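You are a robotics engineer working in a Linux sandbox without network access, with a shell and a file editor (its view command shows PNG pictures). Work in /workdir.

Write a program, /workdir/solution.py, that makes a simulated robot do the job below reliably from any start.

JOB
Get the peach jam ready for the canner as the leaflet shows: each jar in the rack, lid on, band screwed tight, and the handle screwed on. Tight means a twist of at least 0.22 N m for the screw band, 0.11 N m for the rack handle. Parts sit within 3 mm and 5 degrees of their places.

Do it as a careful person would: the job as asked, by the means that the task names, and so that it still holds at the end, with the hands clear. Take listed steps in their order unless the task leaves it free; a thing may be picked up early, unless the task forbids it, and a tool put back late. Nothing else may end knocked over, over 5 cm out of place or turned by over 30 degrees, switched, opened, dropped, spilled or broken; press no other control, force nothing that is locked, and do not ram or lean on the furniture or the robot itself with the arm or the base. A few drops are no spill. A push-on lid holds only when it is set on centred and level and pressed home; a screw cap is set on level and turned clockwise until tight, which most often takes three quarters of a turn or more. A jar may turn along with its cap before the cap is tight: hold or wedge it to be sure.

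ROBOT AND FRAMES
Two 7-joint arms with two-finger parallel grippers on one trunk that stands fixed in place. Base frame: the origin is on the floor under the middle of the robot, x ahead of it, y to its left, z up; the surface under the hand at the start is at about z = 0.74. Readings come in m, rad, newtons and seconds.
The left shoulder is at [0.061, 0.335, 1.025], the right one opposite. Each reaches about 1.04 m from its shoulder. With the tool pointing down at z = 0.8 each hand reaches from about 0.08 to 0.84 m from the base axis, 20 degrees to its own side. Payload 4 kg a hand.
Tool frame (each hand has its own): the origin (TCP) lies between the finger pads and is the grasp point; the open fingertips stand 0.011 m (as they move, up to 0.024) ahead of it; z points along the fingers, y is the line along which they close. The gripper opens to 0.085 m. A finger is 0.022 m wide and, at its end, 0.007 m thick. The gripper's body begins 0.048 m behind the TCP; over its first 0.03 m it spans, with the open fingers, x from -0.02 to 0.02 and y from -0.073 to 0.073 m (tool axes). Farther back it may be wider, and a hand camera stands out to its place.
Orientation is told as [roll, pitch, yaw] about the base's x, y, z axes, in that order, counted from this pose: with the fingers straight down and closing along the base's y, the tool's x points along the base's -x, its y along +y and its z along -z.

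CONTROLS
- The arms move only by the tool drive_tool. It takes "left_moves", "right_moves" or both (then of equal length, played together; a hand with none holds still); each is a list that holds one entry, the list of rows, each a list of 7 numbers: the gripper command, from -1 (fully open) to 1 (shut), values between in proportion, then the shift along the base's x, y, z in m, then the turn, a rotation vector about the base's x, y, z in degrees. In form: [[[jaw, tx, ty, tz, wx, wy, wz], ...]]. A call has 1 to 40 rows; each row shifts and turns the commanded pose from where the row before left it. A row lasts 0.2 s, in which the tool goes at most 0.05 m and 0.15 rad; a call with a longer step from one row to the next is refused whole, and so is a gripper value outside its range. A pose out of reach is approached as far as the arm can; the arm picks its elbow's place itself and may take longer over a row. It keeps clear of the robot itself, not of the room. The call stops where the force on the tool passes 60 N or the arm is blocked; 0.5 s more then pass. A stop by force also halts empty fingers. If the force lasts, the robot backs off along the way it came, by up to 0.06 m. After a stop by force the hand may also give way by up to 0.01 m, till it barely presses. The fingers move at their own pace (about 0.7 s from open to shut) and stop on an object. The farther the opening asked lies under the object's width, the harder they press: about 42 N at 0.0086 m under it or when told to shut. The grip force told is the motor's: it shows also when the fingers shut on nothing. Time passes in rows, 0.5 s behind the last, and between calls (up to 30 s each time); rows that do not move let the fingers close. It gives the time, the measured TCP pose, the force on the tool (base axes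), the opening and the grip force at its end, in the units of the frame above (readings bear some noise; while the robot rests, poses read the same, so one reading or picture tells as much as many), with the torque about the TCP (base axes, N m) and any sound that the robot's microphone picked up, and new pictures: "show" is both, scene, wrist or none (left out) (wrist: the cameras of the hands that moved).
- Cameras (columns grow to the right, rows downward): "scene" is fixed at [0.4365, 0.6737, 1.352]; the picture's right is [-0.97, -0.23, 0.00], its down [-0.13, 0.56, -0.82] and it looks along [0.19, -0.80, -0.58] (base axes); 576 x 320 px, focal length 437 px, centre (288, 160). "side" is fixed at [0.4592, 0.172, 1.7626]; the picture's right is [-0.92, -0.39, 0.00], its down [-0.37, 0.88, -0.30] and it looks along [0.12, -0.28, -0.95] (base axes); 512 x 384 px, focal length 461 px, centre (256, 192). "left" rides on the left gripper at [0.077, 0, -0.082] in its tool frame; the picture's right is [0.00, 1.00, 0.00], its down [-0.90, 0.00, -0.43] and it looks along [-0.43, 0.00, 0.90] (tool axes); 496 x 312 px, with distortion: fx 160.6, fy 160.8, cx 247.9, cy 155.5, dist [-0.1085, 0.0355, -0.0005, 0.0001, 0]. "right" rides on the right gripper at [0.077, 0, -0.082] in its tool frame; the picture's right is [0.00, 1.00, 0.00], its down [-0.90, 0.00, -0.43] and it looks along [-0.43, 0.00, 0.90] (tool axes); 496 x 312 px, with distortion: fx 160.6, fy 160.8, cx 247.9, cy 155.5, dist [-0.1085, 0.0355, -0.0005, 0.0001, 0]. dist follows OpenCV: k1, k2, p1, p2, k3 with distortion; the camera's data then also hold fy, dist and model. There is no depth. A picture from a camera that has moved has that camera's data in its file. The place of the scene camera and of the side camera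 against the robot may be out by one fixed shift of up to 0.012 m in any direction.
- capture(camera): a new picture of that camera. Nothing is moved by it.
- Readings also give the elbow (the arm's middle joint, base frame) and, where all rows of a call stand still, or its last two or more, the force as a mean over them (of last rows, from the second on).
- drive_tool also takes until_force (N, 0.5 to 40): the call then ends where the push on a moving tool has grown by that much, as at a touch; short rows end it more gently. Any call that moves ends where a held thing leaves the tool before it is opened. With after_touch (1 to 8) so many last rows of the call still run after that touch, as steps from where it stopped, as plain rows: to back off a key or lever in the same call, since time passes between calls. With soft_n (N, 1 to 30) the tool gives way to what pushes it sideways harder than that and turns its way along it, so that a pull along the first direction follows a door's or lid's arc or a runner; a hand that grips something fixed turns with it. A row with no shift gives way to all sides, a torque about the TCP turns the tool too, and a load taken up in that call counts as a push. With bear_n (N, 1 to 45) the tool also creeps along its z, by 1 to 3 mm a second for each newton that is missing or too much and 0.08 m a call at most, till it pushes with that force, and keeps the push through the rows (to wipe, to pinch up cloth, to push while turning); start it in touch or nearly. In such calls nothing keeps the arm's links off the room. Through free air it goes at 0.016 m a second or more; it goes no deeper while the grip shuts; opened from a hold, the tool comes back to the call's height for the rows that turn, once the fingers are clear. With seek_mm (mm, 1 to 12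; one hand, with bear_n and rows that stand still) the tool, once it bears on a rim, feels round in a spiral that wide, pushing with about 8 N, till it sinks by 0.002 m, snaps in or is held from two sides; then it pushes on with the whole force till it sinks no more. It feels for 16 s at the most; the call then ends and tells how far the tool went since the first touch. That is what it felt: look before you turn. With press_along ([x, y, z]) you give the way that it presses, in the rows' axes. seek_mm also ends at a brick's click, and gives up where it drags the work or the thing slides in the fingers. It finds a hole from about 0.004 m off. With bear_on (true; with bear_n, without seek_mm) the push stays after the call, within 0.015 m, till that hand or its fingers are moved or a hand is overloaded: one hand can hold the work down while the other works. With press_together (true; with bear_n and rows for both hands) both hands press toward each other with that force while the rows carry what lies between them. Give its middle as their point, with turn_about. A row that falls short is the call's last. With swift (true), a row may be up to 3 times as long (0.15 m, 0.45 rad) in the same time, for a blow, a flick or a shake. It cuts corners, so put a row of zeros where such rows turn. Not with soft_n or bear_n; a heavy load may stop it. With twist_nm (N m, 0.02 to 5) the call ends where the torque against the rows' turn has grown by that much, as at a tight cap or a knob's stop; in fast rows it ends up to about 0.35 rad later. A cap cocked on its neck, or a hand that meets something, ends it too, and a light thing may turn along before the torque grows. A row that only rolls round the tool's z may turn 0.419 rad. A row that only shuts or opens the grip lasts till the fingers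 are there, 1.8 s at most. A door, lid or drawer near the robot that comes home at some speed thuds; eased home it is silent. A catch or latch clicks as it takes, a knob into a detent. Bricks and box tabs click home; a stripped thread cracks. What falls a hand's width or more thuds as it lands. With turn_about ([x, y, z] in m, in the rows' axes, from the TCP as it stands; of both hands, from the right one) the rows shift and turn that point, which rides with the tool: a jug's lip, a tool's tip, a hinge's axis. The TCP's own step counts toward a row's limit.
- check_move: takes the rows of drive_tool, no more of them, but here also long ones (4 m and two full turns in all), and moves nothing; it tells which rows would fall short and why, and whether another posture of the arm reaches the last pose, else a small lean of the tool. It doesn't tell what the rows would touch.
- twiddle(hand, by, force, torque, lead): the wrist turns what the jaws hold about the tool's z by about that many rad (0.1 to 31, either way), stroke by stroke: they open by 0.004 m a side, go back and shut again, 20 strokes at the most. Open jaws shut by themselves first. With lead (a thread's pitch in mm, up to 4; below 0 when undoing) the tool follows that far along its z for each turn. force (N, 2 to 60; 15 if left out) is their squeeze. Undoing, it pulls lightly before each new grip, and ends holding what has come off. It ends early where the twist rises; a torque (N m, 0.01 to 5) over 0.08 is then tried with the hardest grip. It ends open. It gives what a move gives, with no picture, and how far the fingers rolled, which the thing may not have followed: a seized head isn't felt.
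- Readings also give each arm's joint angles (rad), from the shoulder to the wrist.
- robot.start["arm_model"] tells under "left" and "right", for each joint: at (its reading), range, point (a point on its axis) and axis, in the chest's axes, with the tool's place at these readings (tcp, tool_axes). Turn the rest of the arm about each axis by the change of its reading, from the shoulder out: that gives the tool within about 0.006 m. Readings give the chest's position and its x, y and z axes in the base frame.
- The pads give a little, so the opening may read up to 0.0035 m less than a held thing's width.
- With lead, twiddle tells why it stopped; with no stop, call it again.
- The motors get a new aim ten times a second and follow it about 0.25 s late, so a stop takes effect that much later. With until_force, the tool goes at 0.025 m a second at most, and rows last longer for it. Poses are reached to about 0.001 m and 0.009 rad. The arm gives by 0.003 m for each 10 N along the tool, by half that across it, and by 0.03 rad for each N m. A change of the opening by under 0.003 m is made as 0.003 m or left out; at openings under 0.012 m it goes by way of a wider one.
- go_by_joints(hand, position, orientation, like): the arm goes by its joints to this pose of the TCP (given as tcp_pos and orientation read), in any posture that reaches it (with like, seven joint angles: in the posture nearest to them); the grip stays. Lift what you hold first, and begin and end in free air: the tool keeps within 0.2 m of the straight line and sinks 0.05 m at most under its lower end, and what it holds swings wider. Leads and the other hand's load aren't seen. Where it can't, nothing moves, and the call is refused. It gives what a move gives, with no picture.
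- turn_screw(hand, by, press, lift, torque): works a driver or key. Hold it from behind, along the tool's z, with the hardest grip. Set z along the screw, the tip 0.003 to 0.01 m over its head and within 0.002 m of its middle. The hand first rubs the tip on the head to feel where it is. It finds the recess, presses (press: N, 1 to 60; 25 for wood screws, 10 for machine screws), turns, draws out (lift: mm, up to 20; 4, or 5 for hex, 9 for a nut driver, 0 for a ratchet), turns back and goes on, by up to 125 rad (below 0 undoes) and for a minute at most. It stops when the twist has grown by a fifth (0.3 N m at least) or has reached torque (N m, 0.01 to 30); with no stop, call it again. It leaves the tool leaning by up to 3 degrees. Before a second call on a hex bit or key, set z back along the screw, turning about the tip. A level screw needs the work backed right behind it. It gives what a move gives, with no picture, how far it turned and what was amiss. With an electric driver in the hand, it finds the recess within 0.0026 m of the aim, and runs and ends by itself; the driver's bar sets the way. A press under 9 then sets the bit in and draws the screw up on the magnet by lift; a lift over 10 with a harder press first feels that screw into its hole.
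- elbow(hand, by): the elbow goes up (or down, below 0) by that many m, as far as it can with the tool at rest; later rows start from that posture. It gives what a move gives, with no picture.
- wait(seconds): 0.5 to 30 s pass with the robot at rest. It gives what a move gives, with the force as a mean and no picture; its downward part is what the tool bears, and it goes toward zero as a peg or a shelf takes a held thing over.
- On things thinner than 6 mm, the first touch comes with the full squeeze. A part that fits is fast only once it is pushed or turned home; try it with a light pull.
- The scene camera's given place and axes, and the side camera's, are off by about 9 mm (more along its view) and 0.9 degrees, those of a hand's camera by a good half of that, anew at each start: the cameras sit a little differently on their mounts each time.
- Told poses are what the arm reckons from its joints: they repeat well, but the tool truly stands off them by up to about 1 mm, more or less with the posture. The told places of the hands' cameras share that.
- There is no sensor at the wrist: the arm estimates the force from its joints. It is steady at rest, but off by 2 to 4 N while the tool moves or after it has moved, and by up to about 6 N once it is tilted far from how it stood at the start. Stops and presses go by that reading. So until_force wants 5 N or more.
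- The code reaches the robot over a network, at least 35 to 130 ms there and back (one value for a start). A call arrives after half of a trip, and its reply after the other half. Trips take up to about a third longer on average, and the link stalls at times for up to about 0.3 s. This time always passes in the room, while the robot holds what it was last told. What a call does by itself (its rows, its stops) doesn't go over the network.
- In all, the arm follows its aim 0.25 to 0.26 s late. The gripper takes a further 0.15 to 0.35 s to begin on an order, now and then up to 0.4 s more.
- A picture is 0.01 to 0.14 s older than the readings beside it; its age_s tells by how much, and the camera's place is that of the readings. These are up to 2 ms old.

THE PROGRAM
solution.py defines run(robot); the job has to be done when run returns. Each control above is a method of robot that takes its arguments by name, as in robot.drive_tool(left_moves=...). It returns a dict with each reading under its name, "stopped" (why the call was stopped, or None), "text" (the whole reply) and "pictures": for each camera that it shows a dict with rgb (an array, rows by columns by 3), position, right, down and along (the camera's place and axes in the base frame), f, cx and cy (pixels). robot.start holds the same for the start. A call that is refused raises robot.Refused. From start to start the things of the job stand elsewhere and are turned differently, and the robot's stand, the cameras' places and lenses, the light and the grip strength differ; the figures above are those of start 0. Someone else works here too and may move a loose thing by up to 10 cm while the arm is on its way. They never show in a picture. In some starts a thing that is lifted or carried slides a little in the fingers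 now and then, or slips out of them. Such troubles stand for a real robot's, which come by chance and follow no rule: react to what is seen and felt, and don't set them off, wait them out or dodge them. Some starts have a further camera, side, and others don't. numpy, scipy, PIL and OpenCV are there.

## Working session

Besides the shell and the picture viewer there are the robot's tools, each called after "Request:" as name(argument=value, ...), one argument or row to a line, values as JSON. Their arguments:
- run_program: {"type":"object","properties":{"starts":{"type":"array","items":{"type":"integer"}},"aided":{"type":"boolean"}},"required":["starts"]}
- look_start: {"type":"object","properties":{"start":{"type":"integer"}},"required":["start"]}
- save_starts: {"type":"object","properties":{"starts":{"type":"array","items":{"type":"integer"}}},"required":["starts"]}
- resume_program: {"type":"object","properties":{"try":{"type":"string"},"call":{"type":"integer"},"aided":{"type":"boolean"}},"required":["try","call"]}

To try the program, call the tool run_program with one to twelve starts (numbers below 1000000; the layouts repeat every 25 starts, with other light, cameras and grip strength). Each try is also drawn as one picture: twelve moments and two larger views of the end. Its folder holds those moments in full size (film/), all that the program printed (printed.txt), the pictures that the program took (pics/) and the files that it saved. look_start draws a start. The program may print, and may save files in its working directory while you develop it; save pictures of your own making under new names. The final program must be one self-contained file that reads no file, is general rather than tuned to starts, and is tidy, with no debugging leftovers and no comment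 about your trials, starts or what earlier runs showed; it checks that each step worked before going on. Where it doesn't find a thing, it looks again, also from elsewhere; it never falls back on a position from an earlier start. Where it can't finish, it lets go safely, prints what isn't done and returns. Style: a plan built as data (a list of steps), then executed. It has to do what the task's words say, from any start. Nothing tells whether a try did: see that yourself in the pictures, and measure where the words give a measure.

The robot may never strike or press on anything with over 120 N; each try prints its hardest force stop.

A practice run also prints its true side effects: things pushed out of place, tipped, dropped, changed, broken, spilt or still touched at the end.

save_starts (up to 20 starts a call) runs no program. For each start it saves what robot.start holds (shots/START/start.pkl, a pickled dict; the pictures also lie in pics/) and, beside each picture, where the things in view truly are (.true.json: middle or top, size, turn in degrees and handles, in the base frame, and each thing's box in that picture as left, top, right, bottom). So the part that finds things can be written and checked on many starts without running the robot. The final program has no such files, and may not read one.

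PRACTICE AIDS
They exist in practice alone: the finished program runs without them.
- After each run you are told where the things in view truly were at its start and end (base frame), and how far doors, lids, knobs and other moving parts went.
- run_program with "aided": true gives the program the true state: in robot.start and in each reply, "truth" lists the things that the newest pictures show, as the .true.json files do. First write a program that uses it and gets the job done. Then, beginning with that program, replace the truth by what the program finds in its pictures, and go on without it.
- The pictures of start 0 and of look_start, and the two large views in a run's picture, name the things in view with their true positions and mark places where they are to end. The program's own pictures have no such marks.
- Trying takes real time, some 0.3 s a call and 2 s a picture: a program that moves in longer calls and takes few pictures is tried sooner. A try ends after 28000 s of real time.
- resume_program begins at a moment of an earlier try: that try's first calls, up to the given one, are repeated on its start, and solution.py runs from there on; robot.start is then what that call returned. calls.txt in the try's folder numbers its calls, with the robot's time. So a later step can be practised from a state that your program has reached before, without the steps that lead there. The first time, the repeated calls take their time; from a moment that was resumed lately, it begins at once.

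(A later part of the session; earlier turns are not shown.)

```bash
cd /workdir && cat src/50_steps.py
```

```text
# ---------------------------------------------------------------------------
# Bringing jars, lids and bands to their places
# ---------------------------------------------------------------------------

LAYERS = (JAR, LID, BAND)
TILTS = (0.0, -9.0, -17.0, -24.0, -30.0, -36.0)
EASY_REACH = 0.63
RACK_PULL = 0.036
LIFT = 0.035
WELL_SET = {JAR: 0.0045, LID: 0.0035, BAND: 0.007}
SIDE_SLIP = {JAR: 0.0007, LID: 0.0015, BAND: 0.003}    # how far a held part is likely to slide sideways
AIMS = ((0.0, 0.0), (0.0, 0.0), (0.0, 0.001), (0.0, -0.001), (-0.001, 0.0), (0.001, 0.0))


def corner_drop(tilt):
    """How far a fingertip's lower corner hangs under its middle."""
    return FINGER_HALF_WIDTH * np.sin(np.radians(abs(tilt)))


def grasp_of(part, yaw, tilt, floor=TABLE):
    """The pose in which the fingers take an upright part by its sides."""
    tips = max(part.foot[2] + part.kind.grip_height, floor + 0.0015 + corner_drop(tilt))
    return Pose.putting([0.0, 0.0, tips_ahead(part.kind.width)], at_height(part.foot, tips), yaw, tilt)


class Stacking(Bench):

    def pick_pose(self, arm, part, tilt, least):
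        """The best pose with this tilt in which the fingers stand round an upright part; or None."""
        scene = self.scene
        poses = [grasp_of(part, yaw, tilt, scene.floor_at(part.foot)) for yaw in arm.yaws]
        under = [stack[-1] for stack in scene.stacks if stack and apart(stack[-1].foot, part.foot) < 0.015]
        near_yaw = 180.0 * arm.sign + self.variation if self.variation else arm.pose.yaw
        return self.best_pose(arm, poses, part.kind.opening, scene.solids(but=[part, *under]), near_yaw, least)

    def seat_of(self, kind, slot):
        stack = self.scene.stacks[slot]
        return at_height(stack[-1].foot if stack else self.scene.rack.ring(slot), kind.seat)

    def place_pose(self, arm, held, slot, near_yaw, least):
        """The best pose that sets a held part in its place; or None."""
        poses = [held.upright_at(self.seat_of(held.kind, slot), yaw) for yaw in arm.yaws]
        solids = self.scene.solids(but=self.scene.stacks[slot])
        return self.best_pose(arm, poses, held.kind.opening, solids, near_yaw, least)

    def plan_fetch(self, parts, slot):
        """An arm, one of the parts and a grasp of it, with which the part can also be set in its place."""
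        for least, part in product((0.004, 0.0015), parts):
            for arm, tilt in product(self.arms_for(part.foot), TILTS):
                pose = self.pick_pose(arm, part, tilt, least)
                if pose and self.place_pose(arm, part.in_tool(pose), slot, pose.yaw, least):
                    return arm, part, pose
        raise Trouble(f"no hand can bring a {parts[0].kind.name} to its place")

    @staticmethod
    def reach_round(arm, part, start, pose):
        """Bring the open fingers round a part, from start to pose."""
        arm.go_exactly(start)
        if arm.feel(pose, pace=0.004) > 0.003:
            raise Trouble(f"the fingers met something on their way round the {part.kind.name}")

    @staticmethod
    def close_on(arm, kind, width=None, firmly=False):
        width = width or kind.width
        arm.grip(0.0 if firmly else width - kind.squeeze)
        if not arm.holds(width):
            raise Trouble(f"the fingers did not close on the {kind.name}")

    def take_hold(self, arm, part, width):
        """Shut the fingers on a part, which centres it between them."""
        self.close_on(arm, part.kind, width)
        arm.taken_at, arm.load, arm.load_width = arm.pose, part.in_tool(arm.pose), width
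        if width == part.kind.width:
            arm.load.foot[1] = arm.load.axis[1] = 0.0

    def take(self, arm, part, width):
        self.take_hold(arm, part, width)
        self.scene.loose.remove(part)
        arm.go(arm.pose.raised(LIFT))

    def draw_rack(self):
        """Draw a far rack a little nearer by its stud, so that both hands get round it."""
        scene = self.scene
        pull = np.array([-min(scene.rack.centre[0] - EASY_REACH, RACK_PULL), 0.0, 0.0])
        loose = np.vstack([part.points() for part in scene.loose] + [UP])
        while pull[0] < 0.0 and Rack(scene.rack.centre + pull, 0.0).disc().gap(loose) < 0.004:
            pull[0] += 0.005
        if pull[0] > -0.008:
            return
        stud = Part(STUD, at_height(scene.rack.centre, STUD.seat))
        grasps = ((arm, self.pick_pose(arm, stud, tilt, 0.002)) for arm in self.arms_for(stud.foot) for tilt in TILTS)
        arm, pose = next(((arm, pose) for arm, pose in grasps if pose), (None, None))
        if arm is None:
            raise Trouble("no hand gets at the rack's stud")
        self.use(arm).opening = MAX_OPENING
        self.see_rack(self.look_from(arm, pose.raised(LOOK_HEIGHT)))
        pose = pose.shifted(at_height(scene.rack.centre - stud.foot, 0.0))
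        arm.opening = STUD.opening
        self.reach_round(arm, stud, pose.raised(0.02), pose)
        self.close_on(arm, STUD)
        arm.follow(between(arm.pose, pose.shifted(pull), shift=0.008))
        arm.grip(STUD.opening)
        scene.move_rack(Rack(scene.rack.centre + pull, scene.rack.yaw))
        arm.go(arm.pose.raised(LOOK_HEIGHT))
        arm.grip(MAX_OPENING)
        self.see_rack(self.look(arm))

    def see_part(self, arm, part, pose):
        """Measure a loose part from this pose over it, or else from another side."""
        self.use(arm).opening = part.kind.opening
        for turn in (0.0, np.copysign(50.0, arm.sign * MIDDLE_YAW - pose.yaw)):
            view = self.look_from(arm, pose.turned(float(turn), part.foot))
            seen = measure(view, part, within=0.012)
            if seen:
                part.foot = seen.foot
                return self.note_neighbours(view, part)
        raise Trouble(f"the {part.kind.name} is not where it was")

    def pick(self, kind, slot):
        """Take up a part of this kind. Tells which arm has it."""
        parts = sorted(self.scene.parts(kind), key=lambda part: (self.scene.is_open_table(part.foot), part.foot[0]))
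        if not parts:
            raise Trouble(f"no {kind.name} is to be seen")
        arm, part, pose = self.plan_fetch(parts, slot)
        for _ in range(3):
            looker, expected = arm, part.foot
            self.see_part(arm, part, pose.raised(LOOK_HEIGHT))
            arm, part, pose = self.plan_fetch([part], slot)
            if arm is looker and apart(expected, part.foot) < 0.005:
                break
        self.use(arm).opening = kind.opening
        over = pose.raised(part.top[2] + 0.012 - part.foot[2] - max(kind.grip_height, 0.0))
        if abs(pose.yaw - arm.pose.yaw) > 15.0 or apart(pose.point, arm.pose.point) > 0.01:
            self.travel(arm, over)
        self.reach_round(arm, part, over, pose)
        seen = measure_freely(self.look(arm), part, leeway=0.005)
        if seen is None or apart(seen.foot, part.foot) > 0.006:
            raise Trouble(f"the {kind.name} is not between the fingers")
        part.foot = at_height(seen.foot, part.foot[2])
        self.take(arm, part, kind.width)
        return arm

    def see_seat(self, arm, slot, pose):
        """Look past the held part at what it is to stand on."""
        stack = self.scene.stacks[slot]
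        for aside, turn in ((0.065, 0.0), (0.08, 25.0), (0.08, -25.0)):
            lookout = pose.shifted(aside * heading(pose.yaw)).raised(JAR_TOP + 0.025 - arm.load.kind.seat)
            view = self.look_from(arm, lookout.turned(turn, self.seat_of(JAR, slot)))
            view.hide([arm.load.in_base(view.pose)])
            rack = track_rack(view, self.scene.rack)
            if rack:
                self.scene.move_rack(rack)
            under = measure(view, stack[-1], within=0.006) if stack else None
            if under:
                for part in stack:
                    part.foot = at_height(under.foot, part.foot[2])
            if under or rack and not stack:
                return
        raise Trouble(f"the {stack[-1].kind.name if stack else 'rack'} is not where it was")

    def line_up(self, arm, seat, yaw, gap):
        """Hold the load level over its seat, and look whether it has slid in the fingers. Tells the pose that seats it."""
        pose = arm.load.upright_at(seat, yaw)
        for _ in range(3):
            arm.go_exactly(pose.raised(gap))
            seen = measure_freely(self.look(arm), arm.load.in_base(arm.pose), SIDE_SLIP[arm.load.kind])
            arm.load = seen.in_tool(arm.pose) if seen else arm.load
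            before, pose = pose, arm.load.upright_at(seat, yaw)
            if np.linalg.norm(pose.point - before.point) < 0.0015 and np.abs(pose.angles - before.angles).max() < 3.0:
                break
        arm.go_exactly(pose.raised(gap - 0.003))
        return pose

    def lower(self, arm, seat, pose):
        """Bring the load down onto its seat. Tells whether it sits there."""
        kind = arm.load.kind
        short = arm.feel(pose, beyond=0.005, force=5.0, pace=0.003)
        if kind is BAND:
            arm.press()
            short = arm.pose.point[2] - pose.point[2]
        arm.check_load()
        if kind is JAR:
            return short < (RING_TOP - RACK_FLOOR) / 2
        seen = measure_freely(self.look(arm), Part(kind, seat), leeway=0.003)
        if -0.002 < short < 0.0015:
            return seen is None or seen.lean < 6.0
        return seen is not None and seen.lean < 6.0 and np.linalg.norm(seen.foot - seat) < 0.0018

    def seat_load(self, arm, seat, yaw, gap):
        """Lower the load from a gap over its seat, aiming a little differently each time, till it sits."""
        aims = (seat + spin(yaw) @ [*aim, 0.0] for aim in AIMS)
        return any(self.lower(arm, seat, self.line_up(arm, aim, yaw, gap)) for aim in aims)

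    def set_down(self, arm, slot):
        kind, stack = arm.load.kind, self.scene.stacks[slot]
        pose = self.place_pose(arm, arm.load, slot, arm.pose.yaw, least=0.0005)
        if pose is None:
            raise Trouble(f"there is no room to set the {kind.name} down")
        self.see_seat(arm, slot, pose)
        seat, gap = self.seat_of(kind, slot), (stack[-1].top[2] if stack else RING_TOP) + 0.01 - kind.seat
        self.travel(arm, arm.load.upright_at(seat, pose.yaw).raised(gap + 0.004))
        if not self.seat_load(arm, seat, pose.yaw, gap) and kind is JAR:
            raise Trouble("the jar does not go down into its ring")
        arm.release()
        views = [self.look(arm)]
        arm.go(arm.pose.raised(LOOK_HEIGHT))
        views.append(self.look(arm))
        seen = next(filter(None, (measure(view, Part(kind, seat), within=WELL_SET[kind]) for view in views)), None)
        if seen is None:
            raise Trouble(f"the {kind.name} does not sit in its place")
        stack.append(seen)

    def review(self, slot):
        """Look what stands in a place of the rack after a mishap there: a part may have come off or dropped in."""
        scene, stack = self.scene, self.scene.stacks[slot]
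        arm = self.use(self.arms_for(scene.rack.ring(slot))[0])
        arm.opening = MAX_OPENING
        views = [self.look_from(arm, looking_at(self.seat_of(LID, slot), yaw * arm.sign, STRAIGHT_DOWN, 0.17))
                 for yaw in (190.0, 130.0)]
        likely = stack + [Part(kind, self.seat_of(kind, slot)) for kind in LAYERS[len(stack):len(stack) + 1]]
        sightings = [(view, measure(view, part, within=0.02)) for view, part in product(views, likely)]
        sightings = [(view, seen) for view, seen in sightings if seen]
        scene.loose = [part for part in scene.loose if apart(part.foot, scene.rack.ring(slot)) > 0.025]
        if not sightings:
            del stack[1:]
            return
        uppermost = max(sightings, key=lambda sighting: fit_upright(*sighting)[1])[1]
        in_place = apart(uppermost.foot, self.seat_of(uppermost.kind, slot)) < WELL_SET[uppermost.kind]
        del stack[LAYERS.index(uppermost.kind):]
        (stack if in_place else scene.loose).append(uppermost)

    def fill(self, slot, kind):
        """Build the stack in this place of the rack up to a part of this kind."""
        stack, self.slot_in_work = self.scene.stacks[slot], slot
        while len(stack) <= LAYERS.index(kind):
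            self.set_down(self.pick(LAYERS[len(stack)], slot), slot)
```

```bash
cd /workdir && cat src/40_bench.py src/52_bands.py src/60_run.py
```

```text
# ---------------------------------------------------------------------------
# Moving about and looking
# ---------------------------------------------------------------------------

TRAVEL_ROOM = 0.012
LOOK_HEIGHT = 0.065
STRAIGHT_DOWN = -25.5
HOME_JOINTS = [-0.35, 0.4, 0.0, 1.65, 0.0, 1.1, 0.5]
RACK_SPOTS = ((0.62, 0.08), (0.7, 0.16), (0.52, 0.04))
SURVEY_SPOTS = ((0.52, 0.28), (0.72, 0.24), (0.62, 0.42), (0.48, 0.1), (0.8, 0.36), (0.66, 0.08), (0.48, 0.46))
CALIBRATION_VIEWS = ((180.0, -25.0, 0.17, 0.0), (125.0, -12.0, 0.2, 0.06), (150.0, -40.0, 0.22, -0.07),
                     (235.0, -15.0, 0.15, -0.03), (200.0, -35.0, 0.24, 0.1))


def looking_at(target, yaw, tilt, distance, aside=0.0):
    """The pose from which the hand's camera sees a target, so far to the right of its picture's middle."""
    return Pose.putting(CAMERA_PLACE + CAMERA_AXES @ [aside, -0.02, distance], target, yaw, tilt)


class Bench:
    """The two arms at the table, and what they know of it."""

    def __init__(self, robot):
        self.link = Link(robot)
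        self.left, self.right = Arm(self.link, "left"), Arm(self.link, "right")
        self.scene = Scene()
        self.surveyed = False
        self.slot_in_work = None
        self.variation = 0.0    # how far the hand is turned from its usual way, so that a new attempt differs

    def other(self, arm):
        return self.right if arm is self.left else self.left

    def arms_for(self, place):
        """Both arms, the nearer one first."""
        return sorted((self.left, self.right), key=lambda arm: apart(arm.shoulder, place))

    def arms_at_hand(self):
        """Both arms, first the one that is out over the table."""
        return sorted((self.left, self.right), key=lambda arm: -apart(arm.pose.point, arm.home.point))

    def route(self, arm, goal):
        """The corners of a way to the goal: up, across and down, as low as the things allow."""
        other = self.other(arm)
        solids = self.scene.solids() + self.scene.floors() + hand_solids(other.pose, other.width)
        start, points = arm.pose, arm.points()
        for height in np.arange(max(start.point[2], goal.point[2]), 1.2, 0.015):
            level = [start.raised_to(height), *between(start.raised_to(height), goal.raised_to(height))]
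            level = [arm.within_reach(pose) for pose in level]
            if all(room_around(pose.to_base(points), solids, TRAVEL_ROOM) >= TRAVEL_ROOM for pose in level):
                return [*level, goal]
        raise Trouble(f"the {arm.side} hand has no free way")

    def travel(self, arm, goal):
        arm.go(*self.route(arm, goal))
        if not arm.is_at(goal, 0.004, 2.5):
            arm.go_exactly(goal)

    def rest(self, arm):
        """Take the hand off to its own side, and the arm back to its usual posture."""
        if np.linalg.norm(arm.pose.point - arm.home.point) > 0.02:
            arm.go(*self.route(arm, arm.home))
        if np.abs(arm.read("joint angles") - HOME_JOINTS).max() > 0.9:
            self.unfold(arm)

    def unfold(self, arm):
        """Take the hand off to its own side, with the elbow up and the wrist unwound."""
        high = arm.home.raised(0.1)
        arm.go(arm.within_reach(arm.pose.raised_to(high.point[2])))
        arm.call("go_by_joints", high.yaw, hand=arm.side, position=high.point.tolist(),
                 orientation=[0.0, 0.0, float(np.radians(high.yaw))], like=HOME_JOINTS)
        arm.go(arm.home)

    def use(self, arm):
        self.rest(self.other(arm))
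        return arm

    def look(self, arm):
        picture = self.link.call("capture", camera=arm.side)["pictures"][arm.side]
        return View(picture, arm.pose, arm.width, arm.mount, arm.cast)

    def look_from(self, arm, pose):
        """A picture from this pose, or from the nearest one over it that is free and in reach."""
        solids = self.scene.solids() + self.scene.floors()
        pose = arm.within_reach(pose)
        while room_around(pose.to_base(arm.points()), solids, TRAVEL_ROOM) < TRAVEL_ROOM:
            pose = arm.within_reach(pose.raised(0.01))
        self.travel(arm, pose)
        return self.look(arm)

    def overview(self, arm, spot):
        """A picture from high over a spot on the arm's own side."""
        arm.opening = MAX_OPENING
        place = np.array([spot[0], spot[1] * arm.sign, TABLE])
        tilt = float(np.interp(spot[0], [0.5, 0.72], [-8.0, STRAIGHT_DOWN]))
        return self.look_from(self.use(arm), looking_at(place, 180.0 * arm.sign + self.variation / 4.0, tilt, 0.32))

    def best_pose(self, arm, poses, opening, solids, near_yaw, least=0.003):
        """Of the poses that the arm reaches, the one with most room and least turning; or None."""
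        best, best_score = None, -np.inf
        for pose in poses:
            if arm.reaches(pose, pose.raised(LOOK_HEIGHT)) and clearance(pose, opening, self.scene.floors()) > 0.0005:
                room = min(clearance(pose.raised(up), opening, solids, 0.008) for up in (0.0, 0.02, 0.045))
                score = room * 1000.0 - abs(pose.yaw - near_yaw) / 50.0
                if room >= least and score > best_score:
                    best, best_score = pose, score
        return best

    def see_rack(self, view):
        rack = track_rack(view, self.scene.rack)
        if rack is None:
            raise Trouble("the rack is not where it was")
        self.scene.move_rack(rack)

    def find_rack(self):
        known = self.scene.rack
        for spot, arm in product(RACK_SPOTS, (self.left, self.right)):
            view = self.overview(arm, spot)
            rack = track_rack(view, known) if known else find_rack(view, view.middle(RACK_FLOOR), 0.25)
            if rack:
                return self.scene.move_rack(rack)
        raise Trouble("the rack is not to be seen")

    def calibrate(self, arm):
        """Learn how the hand's camera sits on its mount, from pictures of the rack's holes."""
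        self.use(arm).opening = MAX_OPENING
        views = [self.look_from(arm, looking_at(self.scene.rack.centre, yaw * arm.sign, tilt, distance, aside))
                 for yaw, tilt, distance, aside in CALIBRATION_VIEWS]
        arm.mount, rack = fit_mount(views, self.scene.rack)
        arm.cast += colour_cast(views, rack)
        self.scene.move_rack(rack)

    def find_board(self, views):
        """Find the board with the help of one more view, from straight above its likeliest place. Tells all views."""
        def likeliest(sightings):
            return max((entry for entry in sightings if self.scene.is_open_table(entry[0].centre, margin=0.08)),
                       key=lambda entry: entry[1], default=(None, 0.0))

        board, plainness = likeliest(map(see_board, views))
        if board:
            arm = self.arms_for(board.centre)[0]
            views = [*views, self.overview(arm, (board.centre[0] - 0.02, board.centre[1] * arm.sign))]
            board, plainness = likeliest([(board, plainness), see_board(views[-1])])
        if plainness > 0.74:
            self.scene.board = board
        return views

    def survey(self):
        """Look the table over from above, and from more places for as long as parts are missing."""
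        scene, arms, self.surveyed = self.scene, self.arms_at_hand(), True
        views = [self.overview(arm, spot) for arm in arms for spot in SURVEY_SPOTS[:2]]
        scene.leaflet = scene.leaflet or find_leaflet(views, scene.rack)
        views = self.find_board(views)
        sightings = [sighting for view in views for sighting in see_loose(view, scene, view.middle(TABLE), 0.32)]
        for spot in SURVEY_SPOTS[2:]:
            take_stock(sightings, scene, least=0.7)
            if not any(scene.missing(kind) for kind in (JAR, LID, BAND, HANDLE)):
                return
            for arm in self.arms_at_hand():
                view = self.overview(arm, spot)
                sightings += see_loose(view, scene, view.middle(TABLE), 0.32)
        take_stock(sightings, scene, least=0.58)

    def note_neighbours(self, view, part):
        """Bring the places of the parts round this one up to date, and take note of any that are new here."""
        scene = self.scene
        for seen, plainness in see_loose(view, scene, part.foot, 0.11):
            known = scene.loose_near(seen)
            if plainness > 0.72 and not known:
                scene.strays.append(seen)
            elif plainness > 0.72 and known != [part] and len(known) == 1 and known[0].kind is seen.kind:
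                known[0].foot, known[0].axis = seen.foot, seen.axis


# ---------------------------------------------------------------------------
# Screwing the bands on
# ---------------------------------------------------------------------------

BAND_TRAVEL = 0.007
RUN_DOWN_TURN = 660.0
BAND_TWISTS = (0.4, 0.4, 0.36, 0.33, 0.3, 0.3)    # N m to be felt, stroke by stroke
LOOSE_TWIST = 0.12
HOLD_HEIGHT = RACK_FLOOR + 0.0415
ARM_GIVE = 1.72    # degrees for each N m


def band_grasp(band, yaw, tilt):
    return grasp_of(band, yaw, tilt).raised(corner_drop(tilt))


def lowered(band, depth):
    """The band after it has gone so far down its thread."""
    return Part(BAND, at_height(band.foot, BAND.seat - depth))


class Banding(Stacking):

    def plan_strokes(self, slot):
        """The arm, tilt and first and last yaw of a long stroke that turns this band."""
        stack = self.scene.stacks[slot]
        band, solids = lowered(stack[-1], BAND_TRAVEL), self.scene.solids(but=stack)
        options = []
        for arm, tilt in product(self.arms_at_hand(), TILTS[:4]):
            run = []
            for yaw in sorted(arm.yaws, reverse=True):
                pose = band_grasp(band, yaw, tilt)
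                free = arm.reaches(pose.raised(0.03)) and clearance(pose, BAND.opening, solids) > 0.004
                run = [*run, yaw][-23:] if free else []
                if len(run) > 3:
                    merit = len(run) + tilt / 6.0 - abs(abs(np.mean(run)) - 170.0) / 100.0
                    options.append((merit, arm, tilt, run[0], run[-1]))
        if not options:
            raise Trouble("no hand can turn the band")
        return max(options, key=lambda option: option[0])[1:]

    def see_band(self, arm, band, pose):
        """Measure where a band sits on its jar, and whether it has gone down its thread."""
        view = self.look_from(arm, pose.raised(0.03))
        fits = [fit_upright(view, measure(view, guess, within=0.008) or guess)
                for guess in (lowered(band, 0.0), lowered(band, BAND_TRAVEL))]
        seen, fit = max(fits, key=lambda entry: entry[1] - 20.0 * apart(entry[0].foot, band.foot))
        if not is_there(view, seen, fit):
            raise Trouble("the band is not to be seen on its jar")
        band.foot = seen.foot

    def reach_band(self, arm, band, yaw, tilt, look_yaw):
        """Measure a band on its jar and bring the open fingers round it."""
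        self.use(arm).opening = BAND.opening
        self.see_band(arm, band, band_grasp(band, look_yaw, tilt))
        pose = band_grasp(band, yaw, tilt)
        self.travel(arm, pose.raised(0.025))
        self.reach_round(arm, band, pose.raised(0.02), pose)

    def run_down(self, slot):
        """Turn the band down its thread, pressing on it so that the jar stays still."""
        self.fill(slot, BAND)
        band = self.scene.stacks[slot][-1]
        arm, tilt, first, last = self.plan_strokes(slot)
        self.reach_band(arm, band, first, tilt, (first + last) / 2)
        strokes = int(np.ceil(RUN_DOWN_TURN / (first - last)))
        turns = np.linspace(0.0, -RUN_DOWN_TURN / strokes, int(RUN_DOWN_TURN / strokes / ROW_TURN) + 2).tolist()
        for stroke in range(1, strokes + 1):
            sweep = [band_grasp(band, first + turn, tilt) for turn in turns]
            if stroke > 1:
                arm.go(*reversed(sweep))
                arm.go_exactly(sweep[0])
            self.close_on(arm, BAND)
            stopped = arm.drive(sweep[:1] * 4 + sweep, **PRESS_DOWN)
            arm.grip(BAND.opening)
            if stopped:
                raise Trouble(f"turning the band was stopped: {stopped}")
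            depth = min(1.2 * stroke / strokes, 1.0) * BAND_TRAVEL
            band.foot = lowered(band, max(depth, BAND.seat - band.foot[2])).foot
        arm.go(arm.pose.raised(0.03))
        self.see_band(arm, band, band_grasp(band, first + turns[-1], tilt))
        if band.foot[2] > BAND.seat - BAND_TRAVEL / 2:
            self.reseat(slot)
            raise Trouble("the band has not gone down its thread")
        self.slot_in_work = None

    def reseat(self, slot):
        """Lift a band that seems to have missed its thread, and set it on anew.

        It is lifted so little that the jar stays in its ring, should it come along.
        """
        _, lid, band = self.scene.stacks[slot]
        arm, tilt, first, last = self.plan_strokes(slot)
        yaw = (first + last) / 2
        self.reach_band(arm, band, yaw, tilt, yaw)
        self.take_hold(arm, band, BAND.width)
        depth = BAND.seat - band.foot[2]
        band.foot = at_height((band if depth > BAND_TRAVEL / 2 else lid).foot, BAND.seat)
        self.seat_load(arm, band.foot, yaw, 0.016 - depth)
        arm.release()
        arm.go(arm.pose.raised(0.03))

    def plan_tightening(self, slot):
        """An arm and its pose to hold the jar from the side, and the other arm's pose to turn the band."""
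        stack = self.scene.stacks[slot]
        band = stack[-1]
        solids = self.scene.solids(but=stack) + self.scene.floors()
        holds = []
        for holder, side, tilt in product((self.left, self.right), range(42, 139, 6), (44.0, 48.0, 52.0, 56.0)):
            place = at_height(band.foot, HOLD_HEIGHT) + 0.001 * heading(side * holder.sign)
            corner = [-FINGER_HALF_WIDTH, 0.0, tips_ahead(JAR.width)]
            hold = Pose.putting(corner, place, (side + 180.0) * holder.sign, tilt)
            if holder.reaches(hold, hold.backed(0.05)):
                holds.append((clearance(hold, 0.066, solids, 0.008), holder, hold))
        most, best = 0.001, None
        for hold_room, holder, hold in sorted(holds, key=lambda entry: -entry[0]):
            if hold_room <= most:
                break
            turner, around = self.other(holder), solids + hand_solids(hold, JAR.width)
            for aside, tilt in product((0.0, -10.0, 10.0, -20.0, 20.0), (30.0, 36.0, 24.0, 42.0)):
                yaw = turner.winding_for(hold.yaw + 180.0 + aside)
                ends = [band_grasp(band, yaw + end, tilt) for end in (8.0, -8.0)]
                if turner.reaches(*ends, ends[0].backed(0.05)):
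                    room = min(clearance(end, 0.066, around, hold_room) for end in ends)
                    if room > most:
                        most, best = room, (holder, hold, ends[0])
        if best is None:
            raise Trouble("the two hands have no room round the jar")
        return best

    def tighten(self, slot):
        """One hand holds the jar and feels the twist, while the other one turns the band."""
        jar, _, band = self.scene.stacks[slot]
        holder, hold, grasp = self.plan_tightening(slot)
        turner = self.other(holder)
        holder.opening = turner.opening = 0.066
        self.travel(self.use(holder), hold.backed(0.05))
        self.reach_round(holder, jar, hold.backed(0.035), hold)
        self.close_on(holder, JAR, firmly=True)
        self.travel(turner, grasp.backed(0.05))
        self.reach_round(turner, band, grasp.backed(0.022), grasp)
        for needed in BAND_TWISTS:
            felt = self.twist(turner, holder, band.foot, needed)
            turner.grip(0.066)
            if not LOOSE_TWIST < felt < needed:
                break
            turner.go_exactly(grasp)
        turner.go(turner.pose.backed(0.05))
        holder.grip(0.066)
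        holder.go(holder.pose.backed(0.05))
        self.rest(turner)
        self.rest(holder)
        if felt <= LOOSE_TWIST:
            self.reseat(slot)
            self.run_down(slot)
        if felt < needed:
            raise Trouble("the band is not tight yet")

    def twist(self, turner, holder, centre, needed):
        """One short stroke, step by step up to the needed twist. Tells the most that the holding arm felt twice running."""
        def strain():
            return (holder.twist_about(centre) + holder.pose.yaw / ARM_GIVE) / 2

        turner.drive([turner.pose] * 4)
        slack, felt, pose = strain(), [0.0], turner.pose
        self.close_on(turner, BAND, firmly=True)
        while len(felt) <= 8 and min(felt[-2:]) < needed:
            before, pose = pose, pose.turned(-2.0, centre)
            turner.drive([before, pose, pose, pose])
            felt.append(slack - strain())
        return max(map(min, felt, felt[1:]))


# ---------------------------------------------------------------------------
# The plan
# ---------------------------------------------------------------------------

VARIATIONS = (0.0, 0.0, 60.0, -60.0, 110.0, -110.0, 30.0, -30.0)    # one for each attempt at a step
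SLOTS = (0, 3, 1, 2)
SLOT_NAMES = ("far left", "near left", "near right", "far right")


@dataclass
class Step:
    text: str
    action: object
    arguments: tuple = ()


def make_plan(job):
    arms = (job.left, job.right)
    plan = [Step(f"take the {arm.side} hand aside", job.unfold, (arm,)) for arm in arms]
    plan += [Step("find the rack", job.find_rack)]
    plan += [Step(f"check the {arm.side} hand's camera", job.calibrate, (arm,)) for arm in arms]
    plan += [Step("find the parts", job.survey), Step("draw the rack within reach", job.draw_rack)]
    plan += [Step(f"set the {SLOT_NAMES[slot]} {kind.name} in its place", job.fill, (slot, kind))
             for kind in (JAR, LID) for slot in SLOTS]
    for slot in SLOTS:
        plan += [Step(f"set the {SLOT_NAMES[slot]} band on its jar", job.fill, (slot, BAND)),
                 Step(f"screw the {SLOT_NAMES[slot]} band down", job.run_down, (slot,))]
    plan += [Step("lay the handle ready", job.ready_handle)]
    plan += [Step(f"tighten the {SLOT_NAMES[slot]} band", job.tighten, (slot,)) for slot in (3, 2, 1, 0)]
    return plan + [Step("screw the handle on", job.screw_handle)]


def carry_out(job, step):
    """Do a step; where it goes wrong, look the table over anew and try again. Tells whether it is done."""
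    for attempt, variation in enumerate(VARIATIONS):
        job.variation = variation
        try:
            if attempt:
                job.recover()
            step.action(*step.arguments)
            return True
        except Trouble as trouble:
            print(f"Trouble in '{step.text}': {trouble}.")
    return False


def run(robot):
    job = Job(robot)
    plan = make_plan(job)
    while plan and carry_out(job, plan[0]):
        plan.pop(0)
    try:
        job.finish()
    except Trouble as trouble:
        print(f"The hands are not back at the sides: {trouble}.")
    print("Not done: " + "; ".join(step.text for step in plan) + "." if plan else "The jars are ready for the canner.")
```

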